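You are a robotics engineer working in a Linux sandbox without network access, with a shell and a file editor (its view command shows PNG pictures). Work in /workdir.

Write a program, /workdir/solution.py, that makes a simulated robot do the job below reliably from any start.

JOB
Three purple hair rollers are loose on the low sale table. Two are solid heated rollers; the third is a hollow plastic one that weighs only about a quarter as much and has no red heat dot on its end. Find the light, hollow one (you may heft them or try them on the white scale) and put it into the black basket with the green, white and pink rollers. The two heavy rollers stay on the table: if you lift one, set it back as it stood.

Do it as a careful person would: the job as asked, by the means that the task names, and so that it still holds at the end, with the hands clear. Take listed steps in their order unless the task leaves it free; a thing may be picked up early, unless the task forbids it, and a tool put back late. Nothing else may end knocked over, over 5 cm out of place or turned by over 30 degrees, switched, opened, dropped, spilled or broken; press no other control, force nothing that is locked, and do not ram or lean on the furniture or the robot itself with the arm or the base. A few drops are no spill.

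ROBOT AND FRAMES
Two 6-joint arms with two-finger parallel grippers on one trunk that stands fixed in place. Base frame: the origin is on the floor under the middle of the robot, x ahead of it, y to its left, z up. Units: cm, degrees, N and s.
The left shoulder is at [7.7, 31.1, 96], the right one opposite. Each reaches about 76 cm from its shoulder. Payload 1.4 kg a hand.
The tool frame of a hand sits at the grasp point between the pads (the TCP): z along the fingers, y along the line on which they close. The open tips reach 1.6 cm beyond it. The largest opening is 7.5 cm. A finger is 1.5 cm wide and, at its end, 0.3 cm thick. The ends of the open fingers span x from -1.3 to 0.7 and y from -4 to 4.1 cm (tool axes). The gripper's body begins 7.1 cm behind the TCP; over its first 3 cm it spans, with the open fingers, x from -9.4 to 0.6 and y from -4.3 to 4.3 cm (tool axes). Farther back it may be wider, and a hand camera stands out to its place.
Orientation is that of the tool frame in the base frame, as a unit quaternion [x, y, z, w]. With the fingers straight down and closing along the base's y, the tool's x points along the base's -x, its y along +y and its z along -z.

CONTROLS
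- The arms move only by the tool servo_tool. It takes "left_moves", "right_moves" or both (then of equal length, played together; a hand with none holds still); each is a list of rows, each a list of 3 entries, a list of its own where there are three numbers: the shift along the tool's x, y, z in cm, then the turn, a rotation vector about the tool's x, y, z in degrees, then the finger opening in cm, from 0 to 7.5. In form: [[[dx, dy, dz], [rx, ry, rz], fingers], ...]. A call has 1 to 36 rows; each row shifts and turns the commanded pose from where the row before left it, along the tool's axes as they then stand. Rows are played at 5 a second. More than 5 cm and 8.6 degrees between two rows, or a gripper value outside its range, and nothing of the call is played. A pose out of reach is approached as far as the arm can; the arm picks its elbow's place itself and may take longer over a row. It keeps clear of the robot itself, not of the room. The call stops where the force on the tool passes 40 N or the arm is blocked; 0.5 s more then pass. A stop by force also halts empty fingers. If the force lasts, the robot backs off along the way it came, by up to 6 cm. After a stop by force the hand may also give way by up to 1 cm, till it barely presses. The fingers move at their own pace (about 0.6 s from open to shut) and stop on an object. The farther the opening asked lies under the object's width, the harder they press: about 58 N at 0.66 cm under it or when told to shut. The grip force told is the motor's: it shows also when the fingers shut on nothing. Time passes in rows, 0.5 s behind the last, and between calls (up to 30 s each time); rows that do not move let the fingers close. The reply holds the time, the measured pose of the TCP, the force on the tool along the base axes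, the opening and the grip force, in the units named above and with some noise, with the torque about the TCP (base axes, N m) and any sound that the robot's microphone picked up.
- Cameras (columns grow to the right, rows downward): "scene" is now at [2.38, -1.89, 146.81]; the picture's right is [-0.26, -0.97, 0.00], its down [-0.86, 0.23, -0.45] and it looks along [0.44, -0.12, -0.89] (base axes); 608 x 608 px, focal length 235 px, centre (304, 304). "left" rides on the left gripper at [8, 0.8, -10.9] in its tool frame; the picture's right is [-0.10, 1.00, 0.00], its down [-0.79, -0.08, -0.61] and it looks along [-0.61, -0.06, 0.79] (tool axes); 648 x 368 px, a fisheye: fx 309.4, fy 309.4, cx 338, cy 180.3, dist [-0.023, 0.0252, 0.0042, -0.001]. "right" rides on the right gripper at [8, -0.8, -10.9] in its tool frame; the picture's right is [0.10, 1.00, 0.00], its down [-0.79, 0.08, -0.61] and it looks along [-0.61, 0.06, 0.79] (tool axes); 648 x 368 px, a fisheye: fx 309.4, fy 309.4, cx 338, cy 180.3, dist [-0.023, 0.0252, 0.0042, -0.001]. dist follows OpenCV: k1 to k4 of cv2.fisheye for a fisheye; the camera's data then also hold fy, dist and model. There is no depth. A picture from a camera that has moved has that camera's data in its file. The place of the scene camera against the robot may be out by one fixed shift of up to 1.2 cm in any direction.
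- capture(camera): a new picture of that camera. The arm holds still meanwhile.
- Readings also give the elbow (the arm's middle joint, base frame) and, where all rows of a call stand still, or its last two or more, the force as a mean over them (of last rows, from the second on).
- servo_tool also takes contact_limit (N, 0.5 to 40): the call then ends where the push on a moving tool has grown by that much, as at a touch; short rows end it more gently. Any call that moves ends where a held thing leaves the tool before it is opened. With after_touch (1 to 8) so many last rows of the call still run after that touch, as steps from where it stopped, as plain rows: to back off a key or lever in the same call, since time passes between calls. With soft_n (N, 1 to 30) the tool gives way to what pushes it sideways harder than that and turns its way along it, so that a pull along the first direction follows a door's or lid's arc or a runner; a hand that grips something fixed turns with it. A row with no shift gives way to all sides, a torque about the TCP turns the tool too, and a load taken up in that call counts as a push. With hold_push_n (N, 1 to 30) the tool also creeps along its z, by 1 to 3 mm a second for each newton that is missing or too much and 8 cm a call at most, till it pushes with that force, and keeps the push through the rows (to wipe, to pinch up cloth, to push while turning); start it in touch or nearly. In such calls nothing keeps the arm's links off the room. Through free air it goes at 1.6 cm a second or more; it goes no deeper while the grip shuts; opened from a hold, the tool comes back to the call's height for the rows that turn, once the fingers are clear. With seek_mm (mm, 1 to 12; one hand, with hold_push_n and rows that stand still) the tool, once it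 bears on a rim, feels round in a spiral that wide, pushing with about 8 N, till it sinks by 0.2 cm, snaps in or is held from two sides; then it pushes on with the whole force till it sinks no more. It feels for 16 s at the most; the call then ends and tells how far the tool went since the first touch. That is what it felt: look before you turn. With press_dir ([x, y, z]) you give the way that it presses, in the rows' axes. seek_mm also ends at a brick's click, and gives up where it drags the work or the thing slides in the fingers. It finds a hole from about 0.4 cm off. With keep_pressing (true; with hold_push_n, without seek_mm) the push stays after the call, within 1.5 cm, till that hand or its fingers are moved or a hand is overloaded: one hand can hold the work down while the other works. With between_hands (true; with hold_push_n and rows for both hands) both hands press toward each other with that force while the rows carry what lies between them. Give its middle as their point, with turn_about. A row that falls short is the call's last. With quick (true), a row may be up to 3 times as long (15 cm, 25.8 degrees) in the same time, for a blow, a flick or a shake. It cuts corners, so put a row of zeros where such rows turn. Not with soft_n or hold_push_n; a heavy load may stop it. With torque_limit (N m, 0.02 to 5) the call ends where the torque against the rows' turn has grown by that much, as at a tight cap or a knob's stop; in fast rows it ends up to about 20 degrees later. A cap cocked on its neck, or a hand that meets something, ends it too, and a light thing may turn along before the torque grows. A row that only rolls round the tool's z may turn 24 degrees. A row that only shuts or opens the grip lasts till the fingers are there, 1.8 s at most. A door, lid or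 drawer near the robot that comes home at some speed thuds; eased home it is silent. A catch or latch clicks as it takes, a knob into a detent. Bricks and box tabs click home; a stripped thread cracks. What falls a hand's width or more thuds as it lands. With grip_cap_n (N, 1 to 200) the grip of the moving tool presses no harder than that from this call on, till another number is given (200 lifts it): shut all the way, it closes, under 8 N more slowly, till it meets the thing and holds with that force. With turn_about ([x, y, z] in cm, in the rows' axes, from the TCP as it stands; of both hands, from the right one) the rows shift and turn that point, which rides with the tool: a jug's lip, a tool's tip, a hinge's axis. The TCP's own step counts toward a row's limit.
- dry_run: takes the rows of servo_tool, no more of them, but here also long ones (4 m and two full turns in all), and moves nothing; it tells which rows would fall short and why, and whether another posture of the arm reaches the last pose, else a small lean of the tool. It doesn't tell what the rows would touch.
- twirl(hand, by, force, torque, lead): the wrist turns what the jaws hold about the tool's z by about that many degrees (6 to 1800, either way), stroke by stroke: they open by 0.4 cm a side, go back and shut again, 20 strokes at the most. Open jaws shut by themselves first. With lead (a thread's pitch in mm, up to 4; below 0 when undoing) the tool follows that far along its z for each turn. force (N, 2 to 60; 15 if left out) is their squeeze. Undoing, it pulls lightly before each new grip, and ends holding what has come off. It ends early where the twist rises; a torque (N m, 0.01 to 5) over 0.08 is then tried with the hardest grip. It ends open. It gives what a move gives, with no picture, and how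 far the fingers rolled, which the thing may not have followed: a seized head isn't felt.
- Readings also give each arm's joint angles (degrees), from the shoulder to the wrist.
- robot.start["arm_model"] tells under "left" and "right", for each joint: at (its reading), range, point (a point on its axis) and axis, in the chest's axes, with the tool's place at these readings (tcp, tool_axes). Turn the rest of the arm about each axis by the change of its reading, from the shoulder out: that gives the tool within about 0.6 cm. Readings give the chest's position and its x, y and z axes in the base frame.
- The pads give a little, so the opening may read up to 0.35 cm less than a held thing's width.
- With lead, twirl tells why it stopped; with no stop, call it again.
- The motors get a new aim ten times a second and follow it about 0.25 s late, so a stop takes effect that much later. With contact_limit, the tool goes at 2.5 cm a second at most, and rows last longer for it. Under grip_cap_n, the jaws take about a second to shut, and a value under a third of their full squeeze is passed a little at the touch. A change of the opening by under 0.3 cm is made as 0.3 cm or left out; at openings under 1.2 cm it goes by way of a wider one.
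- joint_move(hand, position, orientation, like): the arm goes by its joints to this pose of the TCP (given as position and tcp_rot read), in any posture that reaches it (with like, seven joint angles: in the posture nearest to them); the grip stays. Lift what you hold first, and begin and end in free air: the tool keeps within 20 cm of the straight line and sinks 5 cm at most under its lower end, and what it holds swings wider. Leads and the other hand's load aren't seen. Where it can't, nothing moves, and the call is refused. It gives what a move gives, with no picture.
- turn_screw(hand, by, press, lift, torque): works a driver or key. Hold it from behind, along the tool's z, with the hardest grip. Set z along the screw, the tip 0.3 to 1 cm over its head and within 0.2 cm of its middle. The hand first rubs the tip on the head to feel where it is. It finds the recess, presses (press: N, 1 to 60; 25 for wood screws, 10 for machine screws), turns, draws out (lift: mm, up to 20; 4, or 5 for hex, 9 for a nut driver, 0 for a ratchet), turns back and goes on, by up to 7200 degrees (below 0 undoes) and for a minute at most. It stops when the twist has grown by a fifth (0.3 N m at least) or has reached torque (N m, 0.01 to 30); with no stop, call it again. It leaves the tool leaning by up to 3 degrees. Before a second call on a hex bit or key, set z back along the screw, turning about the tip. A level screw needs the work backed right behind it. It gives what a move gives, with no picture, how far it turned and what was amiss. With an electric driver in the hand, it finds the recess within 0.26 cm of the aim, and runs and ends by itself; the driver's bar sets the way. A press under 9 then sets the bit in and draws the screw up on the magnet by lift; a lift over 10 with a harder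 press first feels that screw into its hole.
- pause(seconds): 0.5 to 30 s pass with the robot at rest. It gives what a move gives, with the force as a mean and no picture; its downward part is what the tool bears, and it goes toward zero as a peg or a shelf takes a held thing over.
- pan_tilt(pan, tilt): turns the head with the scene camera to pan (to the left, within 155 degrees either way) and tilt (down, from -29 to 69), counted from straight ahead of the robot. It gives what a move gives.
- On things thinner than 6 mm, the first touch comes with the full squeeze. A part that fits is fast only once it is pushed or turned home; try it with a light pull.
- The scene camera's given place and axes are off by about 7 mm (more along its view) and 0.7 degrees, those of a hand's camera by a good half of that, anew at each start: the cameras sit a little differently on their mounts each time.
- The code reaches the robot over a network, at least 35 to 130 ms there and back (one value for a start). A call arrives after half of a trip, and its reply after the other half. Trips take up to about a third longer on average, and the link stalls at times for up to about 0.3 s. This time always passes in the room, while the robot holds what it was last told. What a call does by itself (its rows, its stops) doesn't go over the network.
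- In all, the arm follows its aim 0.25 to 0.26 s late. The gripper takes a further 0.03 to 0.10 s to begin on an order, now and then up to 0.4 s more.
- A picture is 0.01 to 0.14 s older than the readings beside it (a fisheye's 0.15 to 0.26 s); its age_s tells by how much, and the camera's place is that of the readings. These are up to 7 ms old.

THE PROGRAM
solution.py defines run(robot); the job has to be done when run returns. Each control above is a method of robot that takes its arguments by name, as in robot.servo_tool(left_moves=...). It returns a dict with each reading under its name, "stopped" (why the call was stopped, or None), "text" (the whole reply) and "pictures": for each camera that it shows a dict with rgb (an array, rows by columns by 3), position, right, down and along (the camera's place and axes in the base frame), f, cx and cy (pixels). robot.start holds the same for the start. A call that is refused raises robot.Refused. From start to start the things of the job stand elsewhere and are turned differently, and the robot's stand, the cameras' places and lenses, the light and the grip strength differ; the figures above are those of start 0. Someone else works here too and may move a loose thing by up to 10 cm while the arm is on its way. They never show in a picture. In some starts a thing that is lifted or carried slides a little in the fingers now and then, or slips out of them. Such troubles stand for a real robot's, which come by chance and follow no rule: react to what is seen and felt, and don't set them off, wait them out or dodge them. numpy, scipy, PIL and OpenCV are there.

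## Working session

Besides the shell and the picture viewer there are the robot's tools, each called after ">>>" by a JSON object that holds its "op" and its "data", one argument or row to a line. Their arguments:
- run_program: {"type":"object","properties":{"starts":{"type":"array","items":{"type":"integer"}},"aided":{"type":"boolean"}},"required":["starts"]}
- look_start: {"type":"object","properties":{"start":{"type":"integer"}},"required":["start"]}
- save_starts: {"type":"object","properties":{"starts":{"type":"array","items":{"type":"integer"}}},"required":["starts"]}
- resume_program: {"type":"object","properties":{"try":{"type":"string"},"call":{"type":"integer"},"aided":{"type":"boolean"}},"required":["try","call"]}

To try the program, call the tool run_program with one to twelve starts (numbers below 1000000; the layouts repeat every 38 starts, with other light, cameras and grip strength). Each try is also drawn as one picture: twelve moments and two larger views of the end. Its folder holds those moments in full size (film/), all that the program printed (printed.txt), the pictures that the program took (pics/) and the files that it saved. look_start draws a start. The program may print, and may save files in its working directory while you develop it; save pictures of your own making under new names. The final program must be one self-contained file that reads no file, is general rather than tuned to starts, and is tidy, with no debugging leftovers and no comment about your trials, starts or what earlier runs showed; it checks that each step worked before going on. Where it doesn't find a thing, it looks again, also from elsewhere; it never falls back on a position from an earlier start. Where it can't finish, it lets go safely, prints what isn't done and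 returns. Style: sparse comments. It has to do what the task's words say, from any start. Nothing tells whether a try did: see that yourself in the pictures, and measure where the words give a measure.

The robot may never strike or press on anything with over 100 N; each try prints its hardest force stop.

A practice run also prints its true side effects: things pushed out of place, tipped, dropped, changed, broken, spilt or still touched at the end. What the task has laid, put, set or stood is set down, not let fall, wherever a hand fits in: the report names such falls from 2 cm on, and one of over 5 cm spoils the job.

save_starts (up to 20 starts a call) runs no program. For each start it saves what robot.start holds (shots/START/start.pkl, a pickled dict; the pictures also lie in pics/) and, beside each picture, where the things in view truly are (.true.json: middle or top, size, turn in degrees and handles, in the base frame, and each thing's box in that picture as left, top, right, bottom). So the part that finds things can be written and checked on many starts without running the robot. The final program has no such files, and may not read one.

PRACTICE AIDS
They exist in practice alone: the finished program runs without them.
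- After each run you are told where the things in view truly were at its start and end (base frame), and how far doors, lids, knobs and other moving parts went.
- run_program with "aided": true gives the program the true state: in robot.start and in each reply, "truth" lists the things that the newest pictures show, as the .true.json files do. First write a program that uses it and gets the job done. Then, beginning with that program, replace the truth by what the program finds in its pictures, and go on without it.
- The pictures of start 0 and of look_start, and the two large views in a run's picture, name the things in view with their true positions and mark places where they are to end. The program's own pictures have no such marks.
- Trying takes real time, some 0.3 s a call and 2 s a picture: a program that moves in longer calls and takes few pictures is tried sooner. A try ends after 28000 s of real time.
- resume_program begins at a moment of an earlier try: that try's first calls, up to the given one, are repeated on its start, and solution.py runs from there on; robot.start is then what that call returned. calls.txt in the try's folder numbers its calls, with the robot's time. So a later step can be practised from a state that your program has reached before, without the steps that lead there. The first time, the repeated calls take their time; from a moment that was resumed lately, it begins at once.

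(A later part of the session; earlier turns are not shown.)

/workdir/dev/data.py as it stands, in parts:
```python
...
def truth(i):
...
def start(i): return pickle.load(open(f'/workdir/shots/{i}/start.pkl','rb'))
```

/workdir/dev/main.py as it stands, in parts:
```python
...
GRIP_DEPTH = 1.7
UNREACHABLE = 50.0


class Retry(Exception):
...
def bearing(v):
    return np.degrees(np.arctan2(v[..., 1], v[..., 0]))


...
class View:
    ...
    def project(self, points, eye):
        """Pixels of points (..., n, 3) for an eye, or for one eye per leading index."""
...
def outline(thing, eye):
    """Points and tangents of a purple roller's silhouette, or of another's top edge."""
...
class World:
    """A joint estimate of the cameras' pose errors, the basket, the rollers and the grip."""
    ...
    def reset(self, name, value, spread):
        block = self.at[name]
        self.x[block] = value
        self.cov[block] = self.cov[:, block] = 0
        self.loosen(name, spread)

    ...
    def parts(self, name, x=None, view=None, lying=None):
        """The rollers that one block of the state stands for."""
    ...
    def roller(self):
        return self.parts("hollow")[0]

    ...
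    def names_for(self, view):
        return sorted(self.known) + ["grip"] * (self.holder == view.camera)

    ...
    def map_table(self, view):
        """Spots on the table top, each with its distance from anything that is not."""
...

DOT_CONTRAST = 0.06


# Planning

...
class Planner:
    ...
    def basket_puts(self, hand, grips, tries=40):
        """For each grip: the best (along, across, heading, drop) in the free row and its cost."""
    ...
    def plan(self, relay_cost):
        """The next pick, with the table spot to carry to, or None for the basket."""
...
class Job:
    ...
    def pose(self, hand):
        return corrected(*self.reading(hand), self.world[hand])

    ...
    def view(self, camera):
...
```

```bash
cd /workdir; sed -n 1000,1150p dev/main.py; cat dev/t9.py; cat dev/data.py; cat solution.py | head -80
```

```text
    def survey(self):
        """With the arms aside, find everything; turn the head where something is missing."""
        world = self.world
        pan, tilt = self.readings["head pan, tilt"]
        for k, offset in enumerate((0, 0, -20, 20, -45, 45)):
            if k:
                self.toward = (bearing(world["basket"]) if "basket" in world.known and k == 1
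                               else float(np.clip(pan + offset, -50, 20)))
                self.readings.update(self.robot.pan_tilt(pan=float(self.toward), tilt=52))
                world.loosen("scene", [0.5] * 3 + [0.3] * 3)
            for hand in SIDE:
                self.park(hand)
            if self.find_all(self.view("scene")):
                return
        raise GiveUp("could not find the basket and the three purple rollers")

    def find_all(self, view):
        world = self.world
        if "basket" not in world.known and not world.find_basket(view):
            return False
        if world.table is None:
            if not world.identify(view):
                return False
            world.update(view)
            world.map_table(view)
            return True
        world.known -= world.update(view)
        if "basket" not in world.known and not world.find_basket(view):
            return False
        missing = [name for name in ROLLERS if name not in world.known]
        for name in missing:
            world.find_roller(view, name, world["basket"], 55, may_lie=True)
        if missing:
            world.update(view)
        return world.known.issuperset(ROLLERS)

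    def pick(self, plan):
        world, planner, hand = self.world, self.planner, plan.hand
        planned = world.roller().centre
        heading = bearing(plan.pose[1][:, 1]) - 90
        self.set_fingers(hand, plan.opening)
        self.travel(hand, raised(*plan.pose, 7, 1.0))
        self.look("scene")
        contrast = world.dot_contrast(self.look(hand), "hollow")
        if contrast is not None and contrast > 2 * DOT_CONTRAST:
            world.table = None
            raise Retry("this roller has a red dot")
        for lift in (3, 0, 0):
            centre = world.roller().centre
            if np.linalg.norm(centre - planned) > 2:
                raise Retry("the roller has been moved")
            if lift:
                headings, costs = planner.picks(hand, centre, plan.grip, plan.opening, (heading - 8, heading + 8))
                heading = headings[0]
            pose = planner.pose_for(centre, heading, plan.grip)
            self.settle(hand, raised(*pose, lift, 1.0))
            self.look(hand)
        p, rot = self.pose(hand)
        centre = rot.T @ (world.roller().centre - p)
        if np.linalg.norm(centre - plan.grip[:3]) > 0.9:
            raise Retry("the fingers are not around the roller")
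        self.set_fingers(hand, 0)
        if not 3.0 < self.opening(hand) < 4.8:
            raise Retry("the fingers did not close on the roller")
        world.reset("grip", [centre[0], 0, centre[2], np.degrees(np.arctan2(-rot[2, 0], -rot[2, 2])), 0],
                    [0.3, 0.3, 0.3, 4, 2])
        world.known.discard("hollow")
        world.holder = hand
        self.settle(hand, raised(*self.pose(hand), 2.2), 0.9)
        self.look(hand)

    def put_pose(self, hand, spot):
        """The best pose for setting the roller down as it is held now, and the gap left under it."""
        world, planner = self.world, self.planner
        grip = world["grip"]
        if spot is None:
            best, costs = planner.basket_puts(hand, grip, 500)
            along, across, heading, drop = best[0]
            foot, drop, cost = world.in_basket_frame(along, across), max(drop, 0), costs[0]
        else:
            spots = world.grid(spot, 3, 1.0)
            headings, costs = planner.table_puts(hand, spots, grip)
            k = (costs + 0.05 * np.linalg.norm(spots - spot, axis=1)).argmin()
            foot, heading, drop, cost = spots[k], headings[k], 0.0, costs[k]
        return foot, heading, drop, cost

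    def put(self, hand, spot):
        world, planner = self.world, self.planner

        def target(lift):
            centre = foot + (world.ground(foot) + HOLLOW.half + drop) * UP
            return raised(*planner.pose_for(centre, heading, world["grip"]), lift)

        for _ in range(3):
            foot, heading, drop, cost = self.put_pose(hand, spot)
            if cost > UNREACHABLE / 2:
                raise Retry("there is no way to set the roller down as it is held")
            above = planner.within_reach(hand, *target(8.5 if spot is None else 2.5))
            if np.linalg.norm(above[0] - self.pose(hand)[0]) < 2:
                break
            self.travel(hand, above)
            self.look("scene")
            self.look(hand)
        for lift in (7.3, 3.5, 1.2, 0, -0.1) if spot is None else (1.2, 0, -0.1):
            self.settle(hand, target(lift))
            self.look(hand)
        p, rot = self.pose(hand)
        centre = p + rot @ world["grip"][:3]
        world.holder = None
        world.reset("hollow", centre * [1, 1, 0], [0.5, 0.5, 20])
        world.known.add("hollow")
        world.lying.discard("hollow")
        self.set_fingers(hand, RELEASE)
        self.move(hand, [planner.within_reach(hand, *raised(*self.pose(hand), lift)) for lift in (2, 5)], 0.8)

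    def delivered(self):
        return self.world.outside_basket(self.world.roller().centre) < -1

    def do(self):
        self.survey()
        for hand in SIDE:
            self.look(hand)
        relays = 0
        for _ in range(8):
            if self.delivered():
                return
            plan = self.planner.plan(0.3 + relays)
            if plan.cost > UNREACHABLE / 2:
                raise GiveUp("the hollow roller is out of reach")
            try:
                self.pick(plan)
                self.put(plan.hand, plan.spot)
                relays += 1
            except Retry as trouble:
                print("Trying again:", trouble)
                if self.world.holder:
                    raise GiveUp(str(trouble))
                self.set_fingers(plan.hand, max(self.fingers[plan.hand], RELEASE))
            self.survey()
        raise GiveUp("the hollow roller is still not in the basket")


def run(robot):
    job = Job(robot)
    try:
        job.do()
        print("Done: the hollow roller is in the basket.")
    except (GiveUp, Retry, robot.Refused) as trouble:
        print("Not done:", trouble)
import main as M, numpy as np, time, sys, pickle
from data import *
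np.set_printoptions(suppress=True,precision=1,linewidth=160)
class Fake:
    def __init__(s,st): s.start=st
    def capture(s,camera): return {'pictures':{camera:s.start['pictures'][camera]}}
for i in range(38):
    st=start(i);T=truth(i); j=M.Job(Fake(st)); w=j.world; t=time.time()
    v=j.view('scene')
    if not w.find_basket(v): print(i,'no basket'); continue
    e=w['basket']-[*T['basket'][:2],np.degrees(T['basket'][2])]; e[2]=(e[2]+180)%360-180
    out=f'{i} basket {e} '
    orig=w.dot_contrast; cs=[]
    w.dot_contrast=lambda v,n:(cs.append(orig(v,n)),cs[-1])[1]
    ok=w.identify(v)
    out+=' '.join('%.3f'%c if c is not None else 'None' for c in cs)
    if ok:
        lost=w.update(v); w.map_table(v)
        out+=f" {lost or ''} hollow {w['hollow'][:2]-T['light'][:2]} spots {len(w.table[0])}"
        for h in('left','right'):
            lost=w.update(j.view(h)); out+=f" {lost or ''}{w[h][3:]}"
        out+=f" -> {w['hollow'][:2]-T['light'][:2]} {w['basket'][:2]-T['basket'][:2]}"
    print(out,'%.1fs'%(time.time()-t))
import pickle,json,numpy as np
def truth(i):
    th={}
    for c in ['scene','left','right']:
        for t in json.load(open(f'/workdir/shots/{i}/pics/000_{c}.true.json'))['things']: th[(t['name'],tuple(t['centre']))]=t
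    r=[t for t in th.values() if t['name']=='hair roller' and t['centre'][2]<73.3][0]
    b=[t for t in th.values() if t['name']=='roller basket'][0]
    h=[t['centre'] for t in th.values() if t['name']=='heated roller']
    a=np.radians(b['yaw']); u=np.array([np.cos(a),np.sin(a)]); v=np.array([-u[1],u[0]])
    st=[np.array(b['centre'][:2])+s*u+t*v for s in(-7.95,-2.65,7.95) for t in(-3.5,3.5)]
    return dict(light=np.array(r['centre']),heavy=np.array(h),basket=np.array([*b['centre'][:2],a]),stock=np.array(st),all=list(th.values()))
def start(i): return pickle.load(open(f'/workdir/shots/{i}/start.pkl','rb'))
import numpy as np
from scipy.spatial.transform import Rotation as Rot
UP=np.array([0,0,1.])
def unit(v):
    v=np.asarray(v,float); return v/np.maximum(np.linalg.norm(v,axis=-1,keepdims=True),1e-9)
def tool_rot(heading,tilt,roll=0.):
    h,t,r=np.broadcast_arrays(*[np.radians(np.asarray(a,float)) for a in (heading,tilt,roll)])
    z=np.stack([np.sin(t)*np.cos(h),np.sin(t)*np.sin(h),-np.cos(t)],-1)
    y=np.stack([-np.sin(h),np.cos(h),0*h],-1)
    x=np.cross(y,z)
    c,s=np.cos(r)[...,None],np.sin(r)[...,None]
    return np.stack([c*x+s*y,c*y-s*x,z],-1)
def ik(side,p,R):
    sg=1 if side=='left' else -1
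    w=p-R@np.array([4.45,0,16.6])-np.array([6,30*sg,96.])
    az=np.arctan2(w[...,1],w[...,0]); r=np.hypot(w[...,0],w[...,1])-2
    e=np.stack([np.cos(az),np.sin(az),0*az],-1); n=np.stack([-np.sin(az),np.cos(az),0*az],-1)
    x,z=R[...,0],R[...,2]
    a4=np.arctan2((z*e).sum(-1),z[...,2])%(2*np.pi)
    b=np.arcsin(np.clip((z*n).sum(-1),-1,1))
    r4=r-7.4*np.sin(a4); h4=w[...,2]-7.4*np.cos(a4)
    d=np.hypot(r4,h4); L1,L2=26.4,25.22
    bend=np.arccos(np.clip((d*d-L1*L1-L2*L2)/(2*L1*L2),-1,1))
    q2=np.arctan2(r4,h4)-np.arctan2(L2*np.sin(bend),L1+L2*np.cos(bend))
    q3=bend+np.radians(13.78); q4=a4-q2-q3
    x0=e*np.cos(a4)[...,None]-UP*np.sin(a4)[...,None]
    y0=np.cross(z,x0)
    q6=np.arctan2((x*y0).sum(-1),(x*x0).sum(-1))
    q=np.degrees(np.stack([-sg*az,q2,0*az,q3,q4,np.pi/2+sg*b,-sg*q6],-1))
    return q,L1+L2-d
def fk(side,q):
    sg=1 if side=='left' else -1
    q=np.radians(q); az=-sg*q[...,0]; q2,q3,q4=q[...,1],q[...,3],q[...,4]; b=sg*(q[...,5]-np.pi/2); q6=-sg*q[...,6]
    e=np.stack([np.cos(az),np.sin(az),0*az],-1); n=np.stack([-np.sin(az),np.cos(az),0*az],-1)
    d=lambda a:e*np.sin(a)[...,None]+UP*np.cos(a)[...,None]
    a4=q2+q3+q4
    w=np.array([6,30*sg,96.])+2*e+26.4*d(q2)+25.22*d(q2+q3-np.radians(13.78))+7.4*d(a4)
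    z=d(a4)*np.cos(b)[...,None]+n*np.sin(b)[...,None]
    x0=d(a4+np.pi/2); y0=np.cross(z,x0)
    x=x0*np.cos(q6)[...,None]+y0*np.sin(q6)[...,None]
    R=np.stack([x,np.cross(z,x),z],-1)
    return w+R@np.array([4.45,0,16.6]),R
import pickle
def run(robot):
    log=[]; st=dict(robot.start)
    def pose(h): return np.array(st[h+'_position']),Rot.from_quat(st[h+'_tcp_rot']).as_matrix()
    def go(h,p,R,op=7.5):
        p=np.array(p,float)
        p0,R0=pose(h); q0,_=ik(h,p0,R0); q1,m=ik(h,p,R)
        n=int(max(np.linalg.norm(p-p0)/2.5,Rot.from_matrix(R0.T@R).magnitude()*57.3/5,1))+1
        P,RR=fk(h,q0+(q1-q0)*np.linspace(0,1,n+1)[:,None])
        rows=[[(RR[i].T@(P[i+1]-P[i])).tolist(),Rot.from_matrix(RR[i].T@RR[i+1]).as_rotvec(degrees=True).tolist(),op] for i in range(n)]
        r=robot.servo_tool(**{h+'_moves':rows}); st.update(r)
        p1,R1=pose(h)
        print(h,p,'slack %.1f'%m,'err',(p1-p).round(2),Rot.from_matrix(R1@R.T).as_rotvec(degrees=True).round(1),r['stopped'],r[h+'_ft_force'])
    def snap(c):
        r=robot.capture(camera=c); log.append((c,r['pictures'][c],{k:v for k,v in st.items() if k!='pictures'},r['truth']))
    go('left',[27,33,100],tool_rot(0,0)); go('right',[27,-33,100],tool_rot(0,0)); snap('scene')
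    for p,h,t in (([50,-22,95],10,10),([52,-22,90],10,10),([52,-22,90],10,10),([58,-22,88],10,30),([58,-22,88],10,30),([58,-22,88],10,30),([62,-22,88],10,35),([62,-22,88],40,45),([58,-22,88],-20,40)):
        go('right',p,tool_rot(h,t)); snap('right')
    go('right',[27,-33,100],tool_rot(0,0))
    for p,h,t in (([45,10,95],-25,10),([53,6,86],-25,25),([58,4,84],-25,35),([58,4,84],-25,35),([61,3,82],-25,55),([64,1,79],-25,55),([64,1,79],-25,55),([64,1,79],-25,55)):
        go('left',p,tool_rot(h,t)); snap('left')
    snap('scene')
    for i in range(6):
        r=robot.servo_tool(left_moves=[[[0,0,-0.1],[0,0,0],7.5]]); print(r['left_position'])
    pickle.dump(log,open('log.pkl','wb'))
```

```bash
cd /workdir/dev; python - <<'E'
s=open('main.py').read()
s=s.replace('DOT_CONTRAST = 0.06\n\n\n','')
s=s.replace('UNREACHABLE = 50.0\n','UNREACHABLE = 50.0\nDOT_CONTRAST = 0.03\n')
open('main.py','w').write(s)
E
cat > t10.py <<'E'
import main as M, numpy as np, time, sys, pickle
from data import *
np.set_printoptions(suppress=True,precision=1,linewidth=160)
class Fake:
    def __init__(s,st): s.start=st
    def capture(s,camera): return {'pictures':{camera:s.start['pictures'][camera]}}
def setup(i):
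    st=start(i);T=truth(i); j=M.Job(Fake(st)); w=j.world
    w.reset('basket',[*T['basket'][:2],np.degrees(T['basket'][2])],[1,1,1]); w.known={'basket',*M.ROLLERS}
    w.reset('hollow',[*T['light'][:2],0],[1,1,1])
    for n,c in zip(('heated1','heated2'),T['heavy']): w.reset(n,[*c[:2],0],[1,1,1])
    v=j.view('scene'); v.clear[:]=1
    w.map_table(v)
    return j,w,T
if __name__=='__main__':
  for i in map(int,sys.argv[1:]) if len(sys.argv)>1 else range(38):
    j,w,T=setup(i)
    t=time.time(); p=j.planner.plan(0.3); t1=time.time()-t
    out=f'{i} spots {len(w.table[0])} from {T["light"][:2]} {p.hand} c={p.cost:.2f} tilt {p.grip[3]:.0f} d {3.2-np.linalg.norm(p.grip[:3]):.1f} hd {M.bearing(p.pose[1][:,1])-90:.0f} op {p.opening} spot {p.spot} {t1:.1f}s'
    if p.spot is not None:
        w.reset('hollow',p.spot,[1,1,1]); p=j.planner.plan(1.3)
        out+=f' | {p.hand} c={p.cost:.2f} tilt {p.grip[3]:.0f} d {3.2-np.linalg.norm(p.grip[:3]):.1f} spot {p.spot}'
    b,c=j.planner.basket_puts(p.hand,p.grip,500)
    print(out,b[0],'%.2f'%c[0],flush=True)
E
OMP_NUM_THREADS=1 timeout 550 python t10.py
```

```text
0 spots 115 from [65.5 11.3] left c=1.59 tilt 59 d 0.5 hd -18 op 7.5 spot None 4.2s [  3.   -0.  -13.8  -0.3] 0.97
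1 spots 145 from [70.9 17.9] left c=2.10 tilt 47 d 1.7 hd -14 op 7.5 spot [54.4  3.8  0. ] 6.1s | right c=1.46 tilt 47 d 1.1 spot None [ 3.1 -0.6 14.4  0.4] 1.19
2 spots 103 from [69.3  8.1] left c=2.49 tilt 65 d 0.5 hd -45 op 7.5 spot None 2.8s [  3.2   0.3 -18.2   0.7] 1.61
3 spots 150 from [68.4  1.4] left c=1.27 tilt 56 d 1.7 hd -35 op 7.5 spot [55.4 -1.2  0. ] 3.8s | right c=0.54 tilt 23 d 1.7 spot None [ 2.8  0.   2.1 -0.1] 0.31
4 spots 156 from [68.6 -1.3] right c=2.58 tilt 59 d 1.1 hd -6 op 5.8 spot None 3.1s [ 2.7 -0.5 44.5 -0.7] 1.79
5 spots 86 from [59.8 11.3] right c=1.26 tilt 50 d 1.1 hd 31 op 7.5 spot None 5.1s [3.  0.  9.7 0.4] 0.86
6 spots 108 from [74.1 11.9] left c=2.50 tilt 59 d 1.1 hd -15 op 7.5 spot [55.8  2.4  0. ] 3.3s | right c=1.57 tilt 41 d 1.7 spot None [ 2.8  1.2 29.   0.1] 1.41
7 spots 117 from [70.8  2.9] left c=1.52 tilt 59 d 1.1 hd -7 op 7.5 spot [50.   1.2  0. ] 6.0s | right c=0.51 tilt 23 d 1.7 spot None [ 2.9  0.   1.8 -0.3] 0.32
8 spots 71 from [67.7  2.1] left c=2.67 tilt 59 d 1.7 hd -58 op 7.5 spot [55.8 -5.4  0. ] 2.6s | right c=1.50 tilt 41 d 1.1 spot None [ 1.9  1.1 18.3 -0.5] 1.16
9 spots 111 from [73.9 16. ] left c=2.51 tilt 59 d 0.5 hd -21 op 5.8 spot None 3.8s [  2.1   0.4 -67.1   0.3] 1.02
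10 spots 97 from [65.2  6.4] left c=2.72 tilt 41 d 1.1 hd -43 op 5.8 spot [54.3 -1.6  0. ] 3.0s | right c=1.11 tilt 41 d 1.1 spot None [ 2.4 -0.  67.1 -0.3] 0.63
11 spots 125 from [64.8  5.5] right c=1.79 tilt 56 d 0.5 hd 11 op 7.5 spot None 2.5s [ 2.2 -0.5 42.9 -0.7] 0.92
12 spots 72 from [65.5 18.3] left c=1.32 tilt 38 d 1.1 hd -49 op 7.5 spot None 3.9s [  3.2   1.4 -67.8  -0.2] 0.91
13 spots 62 from [58.5  1.6] left c=1.52 tilt 44 d 0.5 hd -51 op 7.5 spot None 4.1s [  3.   -0.5 -46.1   0.1] 0.80
14 spots 137 from [68.3  3.1] left c=1.59 tilt 56 d 1.7 hd -51 op 7.5 spot [47.9 -0.1  0. ] 2.9s | right c=0.64 tilt 29 d 1.1 spot None [ 2.8  0.  -1.  -0.7] 0.31
15 spots 87 from [58.9 -4.6] right c=1.03 tilt 29 d 1.1 hd 67 op 7.5 spot None 4.1s [ 2.9  0.  -0.9 -0.6] 0.34
16 spots 92 from [62.3 13.3] left c=1.50 tilt 56 d 0.5 hd -36 op 7.5 spot None 3.8s [  3.1   0.  -13.9  -0.1] 0.82
17 spots 113 from [68.9 -3. ] left c=3.03 tilt 62 d 1.1 hd -41 op 5.8 spot [50. -3.  0.] 2.4s | right c=1.36 tilt 38 d 1.1 spot None [ 3.1  1.4 11.2 -0.5] 0.78
18 spots 81 from [69.8 20.7] left c=2.36 tilt 47 d 1.7 hd -33 op 7.5 spot [52.1 16.5  0. ] 3.1s | right c=1.44 tilt 47 d 0.5 spot None [ 2.3 -0.5 -0.5  0.1] 0.78
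19 spots 80 from [61.7 19.6] left c=0.94 tilt 41 d 1.1 hd -11 op 7.5 spot None 3.8s [  2.4  -0.  -76.6   0.1] 0.63
20 spots 93 from [57.5  7.9] left c=1.69 tilt 53 d 1.1 hd -57 op 7.5 spot None 3.3s [  2.2   0.6 -62.7   0.4] 1.26
21 spots 97 from [66.2 12.1] left c=1.87 tilt 44 d 1.7 hd -17 op 7.5 spot [54.   6.6  0. ] 2.5s | right c=1.14 tilt 38 d 1.1 spot None [ 3.1  1.2 26.6 -0.3] 0.80
22 spots 103 from [57.9 13.2] left c=1.84 tilt 41 d 1.7 hd -15 op 7.5 spot [44.5  6.7  0. ] 4.7s | right c=0.81 tilt 23 d 1.7 spot None [  2.4  -0.6 -68.7  -0.5] 0.51
23 spots 127 from [75.1  6.3] left c=4.71 tilt 68 d 0.5 hd -19 op 7.5 spot [55.3 -0.7  0. ] 2.7s | right c=2.19 tilt 50 d 0.5 spot None [ 2.8  0.3 19.3  0.7] 1.38
24 spots 108 from [72.2 15.2] left c=2.08 tilt 59 d 1.7 hd -42 op 5.8 spot [48.5  6.9  0. ] 4.0s | right c=0.70 tilt 26 d 1.1 spot None [ 2.8  0.  92.9 -0.3] 0.34
25 spots 136 from [62.1  9. ] left c=1.31 tilt 35 d 1.7 hd -20 op 7.5 spot [52.1 -3.2  0. ] 6.1s | right c=0.61 tilt 20 d 1.7 spot None [ 3.   0.  -3.1 -0.4] 0.32
26 spots 79 from [63.8  3.2] left c=2.64 tilt 56 d 1.7 hd -64 op 5.8 spot [54.2  1.3  0. ] 2.7s | right c=1.37 tilt 35 d 1.1 spot None [ 2.8  1.5 55.2  0.2] 1.04
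27 spots 80 from [69.4  6.7] left c=1.83 tilt 53 d 1.7 hd -9 op 7.5 spot [52.6  6.6  0. ] 3.0s | right c=0.87 tilt 29 d 1.7 spot None [ 2.9 -0.  -2.7 -0.7] 0.49
28 spots 169 from [ 66.7 -47.7] right c=0.85 tilt 41 d 1.1 hd -33 op 7.5 spot None 6.3s [  2.6   0.  -97.1   0.1] 0.53
29 spots 160 from [67.5 13.4] left c=1.30 tilt 44 d 1.7 hd 0 op 7.5 spot [35.8  4.7  0. ] 8.3s | right c=0.62 tilt 23 d 1.7 spot None [ 2.9  0.1 74.8 -0. ] 0.35
30 spots 83 from [61.7  9.4] left c=1.12 tilt 47 d 1.1 hd -20 op 7.5 spot None 4.2s [  2.8  -0.  -25.3  -0.7] 0.91
31 spots 104 from [73.  12.1] left c=1.82 tilt 56 d 1.7 hd -3 op 7.5 spot [50.7  9.1  0. ] 3.7s | right c=0.89 tilt 29 d 1.7 spot None [ 2.7 -0.5  3.1  0.1] 0.66
32 spots 123 from [65.5  9.4] left c=1.29 tilt 41 d 1.7 hd -25 op 7.5 spot [50.6  4.3  0. ] 5.2s | right c=0.55 tilt 23 d 1.7 spot None [ 2.9 -0.   1.9  0. ] 0.32
33 spots 122 from [55.9  9.4] right c=0.89 tilt 41 d 1.1 hd 31 op 7.5 spot None 4.7s [ 2.6  0.  80.7  0.2] 0.57
34 spots 112 from [62.4 16.5] left c=1.23 tilt 29 d 1.7 hd -14 op 7.5 spot [47.7  9.4  0. ] 4.7s | right c=0.49 tilt 26 d 1.7 spot None [ 2.6  0.1 34.9 -0. ] 0.32
35 spots 132 from [71.5  5.7] left c=1.77 tilt 59 d 1.7 hd -38 op 7.5 spot [48.8  9.9  0. ] 3.8s | right c=0.58 tilt 26 d 1.7 spot None [ 2.8 -0.  -3.  -0.4] 0.36
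36 spots 113 from [70.4  6.1] left c=2.40 tilt 56 d 1.7 hd -38 op 7.5 spot [52.2 -1.9  0. ] 2.4s | right c=1.37 tilt 44 d 1.1 spot None [ 2.7 -1.5 73.1 -0.2] 0.90
37 spots 148 from [ 55. -54.] right c=0.65 tilt 23 d 1.7 hd 32 op 7.5 spot None 3.9s [ 2.8 -0.1 43.8 -0.5] 0.47
```

```bash
cd /workdir/dev; cat > wrap.py <<'E'


# ---- development wrapper ----
import pickle, time, traceback, copy
np.set_printoptions(suppress=True, precision=2, linewidth=200)
_L = open("log.txt", "w")
_REC = []
def log(*a):
    print(*a, file=_L, flush=True)

class Spy:
    def __init__(s, robot):
        s.r = robot; s.start = robot.start; s.Refused = robot.Refused; s.n = 0; s.truth = robot.start.get("truth"); s.t = 0; s.pics = 0
        _REC.append(("start", {}, {k: v for k, v in robot.start.items()}))
    def __getattr__(s, name):
        f = getattr(s.r, name)
        def call(**kw):
            s.n += 1
            try:
                r = f(**kw)
            except s.Refused as e:
                log(f"#{s.n} {name} REFUSED {e}"); raise
            _REC.append((name, kw, r))
            if r.get("truth"): s.truth = r["truth"]
            s.t = r.get("time_s", s.t)
            if name == "servo_tool":
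                h = "left" if "left_moves" in kw else "right"
                log(f"#{s.n} t={s.t} {h} {len(kw[h+'_moves'])} rows -> {r[h+'_position']} op {r[h+'_opening']} gf {r[h+'_gripper_force']} F {r[h+'_ft_force']} {r['stopped'] or ''}",
                    *[l for l in r["text"].splitlines() if any(w in l.lower() for w in ("sound", "short", "heard", "thud", "left the"))])
            elif name == "capture":
                s.pics += 1
            else:
                log(f"#{s.n} {name} {kw}")
            return r
        return call

def _overlay(world, view, n):
    img = cv2.cvtColor(view.picture["rgb"], cv2.COLOR_RGB2BGR).copy()
    img[view.clear == 0] = (img[view.clear == 0] * 0.7).astype(np.uint8) + np.uint8([40, 0, 0])
    img = cv2.resize(img, None, fx=2, fy=2, interpolation=cv2.INTER_CUBIC)
    eye = view.eye(world[view.camera])
    for name in world.names_for(view):
        for thing in world.parts(name, view=view):
            for u, v in view.project(outline(thing, eye[0])[0], eye):
                if abs(u) < 2000 and abs(v) < 2000:
                    cv2.circle(img, (int(2 * u + 1), int(2 * v + 1)), 1, (0, 255, 255) if name in ("hollow", "grip") else (0, 0, 255), -1)
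    cv2.imwrite(f"v{n:03d}_{view.camera}.jpg", img, [cv2.IMWRITE_JPEG_QUALITY, 80])

def _install(spy, job):
    update = World.update
    def upd(self, view):
        t = time.process_time()
        lost = update(self, view)
        t = time.process_time() - t
        out = f"#{spy.n} see {view.camera} {t:.1f}s err {self[view.camera]} lost {lost or ''}"
        cands = [t for t in spy.truth or [] if t["name"] == "hair roller"]
        est = None
        if self.holder:
            p, rot = job.pose(self.holder); est = p + rot @ self["grip"][:3]
            out += f" grip {self['grip']}"
        elif "hollow" in self.known:
            est = self.roller().centre
        if est is not None:
            out += f" hollow {est}"
            if cands:
                c = min(cands, key=lambda t: np.linalg.norm(t["centre"] - est))
                out += f" off {est - c['centre']}"
        for t in spy.truth or []:
            if t["name"] == "roller basket" and "basket" in self.known:
                e = self["basket"] - [*t["centre"][:2], t["yaw"]]; e[2] = (e[2] + 90) % 180 - 90
                out += f" basket off {e}"
        log(out)
        _overlay(self, view, spy.n)
        return lost
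    World.update = upd
    def trace(cls, name, show=lambda r: ""):
        f = getattr(cls, name)
        def g(self, *a, **k):
            t = time.process_time()
            if cls is Job: log(f"> {name}", *[x for x in a if isinstance(x, str)])
            r = f(self, *a, **k)
            if show(r): log(f"< {name} {time.process_time()-t:.1f}s {show(r)}")
            return r
        setattr(cls, name, g)
    trace(Planner, "plan", lambda p: f"{p.hand} cost {p.cost:.2f} grip {p.grip} at {p.pose[0]} heading {bearing(p.pose[1][:,1])-90:.0f} op {p.opening} spot {p.spot}")
    trace(Planner, "route", lambda w: " ".join(str(p) for p, _ in w))
    for name in ("pick", "put", "survey", "park"):
        trace(Job, name)
    trace(Job, "put_pose", str)

_run = run
def run(robot):
    spy = Spy(robot)
    init = Job.__init__
    def init2(self, robot):
        init(self, robot); _install(spy, self)
    Job.__init__ = init2
    try:
        _run(spy)
    except Exception:
        log(traceback.format_exc()); print(traceback.format_exc()[-600:])
    print("calls", spy.n, "pictures", spy.pics, "t", spy.t)
    pickle.dump(_REC, open("rec.pkl", "wb"))
E
cat > mk.sh <<'E'
#!/bin/bash
cat /workdir/dev/main.py /workdir/dev/wrap.py > /workdir/solution.py
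E
chmod +x mk.sh; ./mk.sh; cd ..; python -c "import ast;ast.parse(open('solution.py').read())"
```

```text
(no output)
```

>>> {"op": "run_program", "data": {
  "starts": [3],
  "aided": true
}}

```text
start 3: the program ran to its end; ended at 132 s after 79 calls; force stops 0; side effects: none; picture: runs/005_start3/film.png
truly, at the start (base frame, cm): hair roller middle [68.4, 1.4, 73.2], turned 122.0 degrees; roller basket middle [62.9, -21.2, 75.0], turned -178.0 degrees; heated roller middle [50.3, 8.3, 73.0], turned -41.0 degrees; heated roller middle [82.5, 2.6, 73.0], turned -99.0 degrees; hair clip box middle [29.0, 64.2, 86.7], turned -5.0 degrees; hair net box middle [39.9, 63.2, 88.5], turned -8.0 degrees; hair clip box middle [30.1, 63.7, 121.5], turned -4.0 degrees; hair net box middle [41.0, 63.1, 118.0], turned -5.0 degrees; perm rod box middle [17.0, 65.4, 85.0], turned -3.0 degrees; hair roller middle [55.1, -24.9, 73.5], turned -178.0 degrees; hair roller middle [54.9, -17.9, 73.5], turned -178.0 degrees; hair bead box middle [3.7, 66.6, 88.5], turned -8.0 degrees; hair roller middle [65.7, -24.6, 73.5], turned -178.0 degrees; hair roller middle [65.5, -17.6, 73.5], turned -178.0 degrees
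truly, at the end (base frame, cm): hair roller middle [59.2, -21.3, 73.5], turned 139.0 degrees; roller basket middle [63.0, -21.2, 75.0], turned -178.0 degrees; heated roller middle [50.4, 8.7, 73.0], turned -41.0 degrees; heated roller middle [82.5, 2.6, 73.0], turned -99.0 degrees; hair roller middle [55.1, -24.9, 73.5], turned -178.0 degrees; hair net box middle [39.9, 63.2, 88.5], turned -8.0 degrees; hair clip box middle [29.0, 64.2, 86.7], turned -5.0 degrees; hair roller middle [54.9, -17.9, 73.5], turned -178.0 degrees; hair net box middle [41.0, 63.1, 118.0], turned -5.0 degrees; hair clip box middle [30.1, 63.7, 121.5], turned -4.0 degrees; perm rod box middle [17.0, 65.4, 85.0], turned -3.0 degrees; perm rod box middle [18.0, 65.4, 119.7], turned -4.0 degrees
Trying again: the roller is no longer in the fingers
Done: the hollow roller is in the basket.
calls 79 pictures 28 t 132.3
```

```bash
cd /workdir/runs/005_start3; ls; cat log.txt | cut -c1-260
```

```text
calls.txt
film
film.png
log.txt
pics
printed.txt
rec.pkl
solution.py
v003_scene.jpg
v004_left.jpg
v005_right.jpg
v008_scene.jpg
v009_left.jpg
v013_left.jpg
v016_left.jpg
v020_left.jpg
v023_left.jpg
v025_scene.jpg
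v026_left.jpg
v031_left.jpg
v036_left.jpg
v039_scene.jpg
v042_scene.jpg
v043_right.jpg
v046_right.jpg
v051_right.jpg
v053_right.jpg
v056_right.jpg
v058_scene.jpg
v059_right.jpg
v061_right.jpg
v063_right.jpg
v065_right.jpg
v070_right.jpg
v075_right.jpg
v079_scene.jpg
> survey
> park left
#1 t=3.4 left 13 rows -> [31.89, 27.92, 100.16] op 7.5 gf 0.0 F [1.8, -1.2, 1.5] 
> park right
#2 t=6.4 right 12 rows -> [31.63, -34.18, 99.92] op 7.5 gf 0.0 F [2.8, 1.0, 1.1] 
#3 see scene 0.1s err [ 0.02 -0.21 -0.4  -0.09 -0.05  0.05] lost  hollow [68.92  2.15 73.2 ] off [0.52 0.75 0.  ] basket off [ 0.34  0.9  -0.42]
#4 see left 0.2s err [ 0.03  0.2  -0.26 -2.63 -3.06 -3.76] lost  hollow [68.83  1.67 73.2 ] off [0.43 0.27 0.  ] basket off [ 0.25  0.44 -0.48]
#5 see right 0.2s err [-0.21  0.15  0.03  1.8  -1.8   1.08] lost  hollow [68.69  1.42 73.2 ] off [0.29 0.02 0.  ] basket off [ 0.15  0.09 -0.44]
< plan 4.7s left cost 1.43 grip [ 1.8   0.    1.08 59.    0.  ] at [68.69  1.42 75.3 ] heading -35 op 7.5 spot [55.74 -0.3   0.  ]
> pick
#6 t=13.8 left 2 rows -> [31.89, 27.92, 100.16] op 7.5 gf 0.1 F [2.3, 0.6, 2.0] 
< route 0.0s [63.76  4.83 82.3 ]
#7 t=19.2 left 24 rows -> [63.49, 4.44, 82.64] op 7.5 gf 0.0 F [-4.8, 2.7, 1.7] 
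#8 see scene 0.2s err [ 0.53 -0.22 -0.65 -0.19  0.09 -0.01] lost  hollow [68.58  1.42 73.2 ] off [0.18 0.02 0.  ] basket off [ 0.07  0.15 -0.41]
#9 see left 0.2s err [-0.66 -0.28 -0.56 -0.81 -3.42 -3.61] lost  hollow [68.66  1.45 73.2 ] off [0.26 0.05 0.  ] basket off [ 0.23  0.18 -0.3 ]
#10 t=22.9 left 12 rows -> [67.08, 2.62, 77.96] op 7.5 gf 0.1 F [-6.9, 3.0, 1.7] 
#11 t=24.1 left 3 rows -> [67.0, 2.91, 77.69] op 7.5 gf 0.0 F [-2.8, 1.5, 0.3] 
#12 t=25.1 left 2 rows -> [66.79, 3.09, 77.26] op 7.5 gf 0.0 F [0.9, -0.2, 0.6] 
#13 see left 0.2s err [-0.69 -0.44 -0.38 -0.93 -3.3  -3.76] lost  hollow [68.59  1.49 73.2 ] off [0.19 0.09 0.  ] basket off [ 0.23  0.22 -0.23]
#14 t=27.4 left 7 rows -> [68.63, 2.11, 74.38] op 7.5 gf 0.0 F [-7.7, 4.0, 2.3] 
#15 t=28.4 left 2 rows -> [68.84, 1.99, 74.47] op 7.5 gf 0.2 F [-7.8, 2.8, 2.2] 
#16 see left 0.2s err [-0.65 -0.22 -0.07 -0.68 -3.35 -3.81] lost  hollow [68.4   1.49 73.2 ] off [-0.    0.09  0.  ] basket off [ 0.19  0.21 -0.29]
#17 t=29.7 left 2 rows -> [67.62, 2.3, 72.56] op 7.5 gf 0.1 F [6.7, -1.6, -3.7] 
#18 t=31.3 left 5 rows -> [68.4, 1.76, 74.99] op 7.5 gf 0.1 F [13.9, -5.0, -4.2] 
#19 t=32.3 left 2 rows -> [68.25, 1.83, 74.85] op 7.5 gf 0.1 F [1.5, -0.1, -1.9] 
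#20 see left 0.2s err [-0.62 -0.23 -0.13 -0.64 -3.15 -3.86] lost  hollow [68.46  1.48 73.2 ] off [0.06 0.08 0.  ] basket off [ 0.19  0.21 -0.28]
#21 t=35.8 left 2 rows -> [68.25, 1.83, 74.84] op 4.28 gf 16.3 F [0.8, 0.0, 0.0] 
#22 t=37.4 left 5 rows -> [68.33, 1.79, 77.04] op 4.28 gf 15.7 F [6.7, -3.3, -3.2] 
#23 see left 0.1s err [-0.66 -0.28 -0.13 -0.57 -3.27 -3.88] lost  grip [ 1.82 -0.28  1.23 59.26  0.23] hollow [68.31  1.06 75.45] off [ 0.11 -0.04  0.05] basket off [ 0.19  0.21 -0.28]
> put left
> put_pose left
< put_pose 0.3s (array([55.74, -0.3 ,  0.  ]), np.float64(-72.19109569190438), 0.0, np.float64(0.06872132151014808))
< route 0.0s [55.97 -0.09 77.9 ]
#24 t=41.5 left 15 rows -> [56.42, 0.1, 77.21] op 4.28 gf 15.8 F [2.3, -1.0, -2.2] 
#25 see scene 0.1s err [ 0.67 -0.3  -0.62 -0.2  -0.04 -0.08] lost  grip [ 1.82 -0.28  1.23 59.26  0.23] hollow [55.95 -0.48 75.63] off [0.45 0.12 0.03] basket off [ 0.18  0.22 -0.25]
#26 see left 0.2s err [-0.88 -0.43 -0.06 -1.35 -2.65 -2.29] lost  grip [ 2.06 -0.27  1.34 72.77  1.55] hollow [55.95 -0.62 75.5 ] off [ 0.45 -0.02 -0.1 ] basket off [ 0.23  0.17 -0.31]
> put_pose left
< put_pose 0.3s (array([55.74, -0.3 ,  0.  ]), np.float64(-42.257727526964366), 0.0, np.float64(5.62645584748081))
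#27 t=48.9 left 28 rows -> [56.03, 0.69, 77.46] op 4.28 gf 15.8 F [-0.6, 1.0, 0.3] 
#28 t=50.8 left 4 rows -> [55.51, 0.92, 75.72] op 4.28 gf 16.3 F [-1.1, 1.2, 1.9] 
#29 t=51.8 left 2 rows -> [55.47, 0.88, 75.68] op 4.28 gf 16.2 F [-1.4, 1.5, -0.5] 
#30 t=53.2 left 2 rows -> [55.39, 0.89, 75.54] op 4.28 gf 15.8 F [0.9, 0.4, 0.2] 
#31 see left 0.2s err [-0.88 -0.43 -0.07 -1.34 -2.7  -2.25] lost  grip [ 2.03 -0.18  1.29 87.36 -1.05] hollow [55.59 -0.16 74.06] off [ 0.69 -0.16 -0.74] basket off [ 0.23  0.16 -0.32]
#32 t=56.8 left 13 rows -> [55.25, 0.74, 74.88] op 4.28 gf 16.4 F [-1.2, 0.4, 3.2] 
#33 t=58.3 left 2 rows -> [55.52, 0.85, 74.96] op 4.28 gf 15.8 F [-1.3, 0.6, 2.0] 
#34 t=59.5 left 3 rows -> [55.5, 0.84, 74.94] op 4.28 gf 16.1 F [-2.6, 0.5, 2.5] 
#35 t=61.1 left 3 rows -> [55.49, 0.84, 74.93] op 4.28 gf 16.4 F [0.1, 0.4, 1.0] 
#36 see left 0.1s err [-0.93 -0.42 -0.15 -1.43 -2.56 -2.33] lost {'heated1', 'heated2', 'grip'} grip [ 2.03 -0.18  1.29 87.36 -1.05] hollow [55.92 -0.39 73.79] off [ 0.92  0.11 -1.01] basket off [ 0.23  0.16 -0.32]
#37 t=62.6 left 2 rows -> [55.47, 0.84, 74.94] op 5.8 gf 0.0 F [0.1, -0.7, 0.9] 
> survey
> park left
< route 0.1s [55.1   0.56 80.  ] [55.1   0.56 85.  ] [55.1   0.56 90.  ] [ 31.91  27.83 100.  ]
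#38 t=69.2 left 30 rows -> [32.18, 28.32, 100.04] op 5.8 gf 0.1 F [-3.5, -0.7, -1.5] 
> park right
#39 see scene 0.1s err [ 0.73 -0.38 -0.62 -0.23 -0.04 -0.01] lost  basket off [ 0.19  0.16 -0.3 ]
#39 see scene 0.1s err [ 0.75 -0.45 -0.66 -0.27 -0.05  0.  ] lost  hollow [58.77 -2.53 73.2 ] off [0.27 0.07 0.  ] basket off [ 0.18  0.15 -0.3 ]
< plan 4.8s right cost 0.77 grip [ 1.29  0.    1.65 38.    0.  ] at [58.77 -2.53 75.3 ] heading -19 op 7.5 spot None
> pick
#40 t=76.3 right 2 rows -> [31.63, -34.18, 99.92] op 7.5 gf 0.0 F [1.2, 0.6, 1.0] 
< route 0.0s [54.69 -1.12 82.3 ]
#41 t=81.7 right 24 rows -> [54.56, -1.14, 83.0] op 7.5 gf 0.2 F [-5.4, -4.8, 0.4] 
#42 see scene 0.2s err [ 0.78 -0.53 -0.7  -0.33 -0.07  0.02] lost  hollow [58.75 -2.55 73.2 ] off [0.25 0.05 0.  ] basket off [ 0.19  0.11 -0.33]
#43 see right 0.2s err [-0.46  0.36  0.08 -0.77 -1.8   2.24] lost  hollow [58.61 -2.49 73.2 ] off [0.11 0.11 0.  ] basket off [ 0.14  0.09 -0.31]
#44 t=85.1 right 10 rows -> [56.13, -2.1, 78.19] op 7.5 gf 0.0 F [-3.8, -1.4, 0.8] 
#45 t=86.0 right 2 rows -> [56.39, -2.26, 78.2] op 7.5 gf 0.1 F [-3.1, -2.3, 0.6] 
#46 see right 0.2s err [-0.43  0.47  0.08 -0.78 -1.75  2.29] lost  hollow [58.64 -2.52 73.2 ] off [0.14 0.08 0.  ] basket off [ 0.15  0.08 -0.31]
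#47 t=88.4 right 7 rows -> [57.96, -3.07, 75.33] op 7.5 gf 0.1 F [-5.6, -4.4, 1.8] 
#48 t=89.4 right 2 rows -> [58.39, -2.76, 75.13] op 7.5 gf 0.1 F [-7.0, -4.5, 1.0] 
#49 t=90.3 right 2 rows -> [58.08, -2.99, 74.33] op 7.5 gf 0.1 F [5.1, 3.0, -0.8] 
#50 t=91.5 right 3 rows -> [57.92, -2.99, 74.42] op 7.5 gf 0.0 F [-0.5, -0.6, -2.9] 
#51 see right 0.2s err [-0.45  0.34  0.11 -0.85 -1.77  2.26] lost  hollow [58.64 -2.45 73.2 ] off [0.14 0.15 0.  ] basket off [ 0.16  0.1  -0.29]
#52 t=93.0 right 3 rows -> [58.18, -2.76, 75.09] op 7.5 gf 0.1 F [-2.0, -1.0, -0.9] 
#53 see right 0.2s err [-0.46  0.33  0.14 -0.84 -1.82  2.26] lost  hollow [58.62 -2.43 73.2 ] off [0.12 0.17 0.  ] basket off [ 0.16  0.1  -0.3 ]
#54 t=96.5 right 2 rows -> [58.34, -2.76, 75.21] op 4.14 gf 15.8 F [-0.7, -1.5, -0.2] 
#55 t=98.4 right 5 rows -> [58.28, -2.89, 77.29] op 4.14 gf 15.8 F [10.2, 6.5, -1.5] 
#56 see right 0.2s err [-0.39  0.27  0.17 -0.59 -1.27  2.14] lost  grip [ 1.57 -0.05  1.58 36.99 -0.12] hollow [58.5  -2.72 75.16] off [-0.    0.18 -0.04] basket off [ 0.15  0.1  -0.25]
> put right
> put_pose right
< put_pose 0.3s (array([ 60.26, -21.2 ,   0.  ]), np.float64(1.6516737346435844), 0, np.float64(0.3269919072113964))
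< route 0.1s [58.75 -2.73 78.  ] [58.75 -2.73 83.  ] [58.75 -2.73 88.  ] [ 60.56 -21.15  88.  ] [ 60.56 -21.15  84.21]
#57 t=104.7 right 25 rows -> [60.13, -20.94, 85.31] op 4.14 gf 15.8 F [-1.1, 0.0, 2.8] 
#58 see scene 0.1s err [ 0.76 -0.56 -0.83 -0.37 -0.06  0.08] lost  grip [ 1.57 -0.05  1.58 36.96 -0.13] hollow [ 60.43 -20.69  83.2 ] off [-0.07  0.11 -0.5 ] basket off [0.15 0.19 0.01]
#59 see right 0.1s err [-0.74  0.23  0.14 -0.27 -2.31  1.75] lost  grip [ 1.65 -0.04  1.55 33.61 -0.04] hollow [ 60.65 -20.73  83.42] off [ 0.15  0.07 -0.28] basket off [ 0.09  0.09 -0.35]
> put_pose right
< put_pose 0.2s (array([ 59.8 , -21.16,   0.  ]), np.float64(0.5990570213941843), 0, np.float64(0.366334085163006))
#60 t=107.5 right 7 rows -> [59.77, -21.46, 82.66] op 4.14 gf 15.8 F [-6.7, -0.2, 0.0] 
#61 see right 0.2s err [-0.58  0.31  0.07 -0.01 -2.85  1.56] lost  grip [ 1.69 -0.05  1.56 31.24 -0.18] hollow [ 59.93 -21.19  80.66] off [ 0.03  0.01 -0.24] basket off [ 0.17  0.08 -0.32]
#62 t=109.9 right 7 rows -> [59.98, -21.4, 79.1] op 4.14 gf 15.9 F [-3.9, -0.5, -0.8] 
#63 see right 0.3s err [-0.57  0.31  0.11 -0.02 -2.66  1.4 ] lost  grip [ 1.76 -0.05  1.57 27.83 -0.51] hollow [ 59.9  -21.14  77.02] off [-0.    0.06 -0.18] basket off [ 0.16  0.07 -0.37]
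#64 t=112.2 right 5 rows -> [60.12, -21.45, 76.76] op 4.14 gf 16.1 F [6.7, 1.0, 0.3] 
#65 see right 0.2s err [-0.59  0.3   0.15 -0.2  -2.34  1.41] lost  grip [ 1.77 -0.05  1.58 26.67 -0.77] hollow [ 59.9  -21.18  74.64] off [-0.    0.02 -0.16] basket off [ 0.16  0.06 -0.43]
#66 t=113.7 right 3 rows -> [60.14, -21.5, 75.82] op 4.14 gf 16.1 F [-5.5, -0.5, 0.9] 
#67 t=114.7 right 2 rows -> [60.14, -21.4, 75.84] op 4.14 gf 16.0 F [5.2, 1.9, 3.0] 
#68 t=115.7 right 2 rows -> [60.12, -21.39, 75.81] op 4.14 gf 16.2 F [3.1, 0.8, 5.2] 
#69 t=117.2 right 2 rows -> [60.15, -21.45, 75.81] op 4.14 gf 16.2 F [2.6, 1.4, 3.9] 
#70 see right 0.3s err [-0.58  0.26  0.17 -0.28 -2.24  1.43] lost  grip [ 1.8  -0.05  1.57 26.54 -0.86] hollow [ 59.84 -21.23  73.69] off [-0.16  0.07 -0.21] basket off [ 0.18  0.06 -0.54]
#71 t=119.0 right 2 rows -> [60.15, -21.41, 75.79] op 4.14 gf 16.2 F [0.2, 0.3, 4.8] 
#72 t=120.5 right 2 rows -> [60.17, -21.38, 75.77] op 4.14 gf 15.7 F [-6.6, -0.8, 5.2] 
#73 t=121.5 right 2 rows -> [60.18, -21.35, 75.75] op 4.14 gf 16.0 F [-7.0, -1.1, 7.1] 
#74 t=123.0 right 2 rows -> [60.27, -21.3, 75.76] op 4.14 gf 15.8 F [-4.8, -0.7, 7.0] 
#75 see right 0.2s err [-0.57  0.18  0.1  -0.35 -2.15  1.55] lost  grip [ 1.79 -0.05  1.59 25.65 -0.88] hollow [ 59.93 -21.15  73.68] off [-0.17  0.05 -0.22] basket off [ 0.1   0.09 -0.51]
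#76 t=124.6 right 2 rows -> [60.07, -21.3, 74.61] op 5.85 gf 0.1 F [0.7, -0.7, 2.7] 
#77 t=127.2 right 10 rows -> [59.36, -21.55, 77.43] op 5.85 gf 0.0 F [4.8, 1.3, -2.5] 
> survey
> park left
> park right
< route 0.0s [ 59.91 -21.35  82.  ] [ 31.64 -34.31 100.  ]
#78 t=132.3 right 22 rows -> [31.35, -34.58, 100.36] op 5.85 gf 0.0 F [2.8, 0.0, 1.2] 
#79 see scene 0.2s err [ 0.83 -0.71 -0.73 -0.38 -0.09  0.07] lost  hollow [ 59.52 -21.16  73.5 ] off [0.32 0.14 0.  ] basket off [ 0.2   0.13 -0.43]
```

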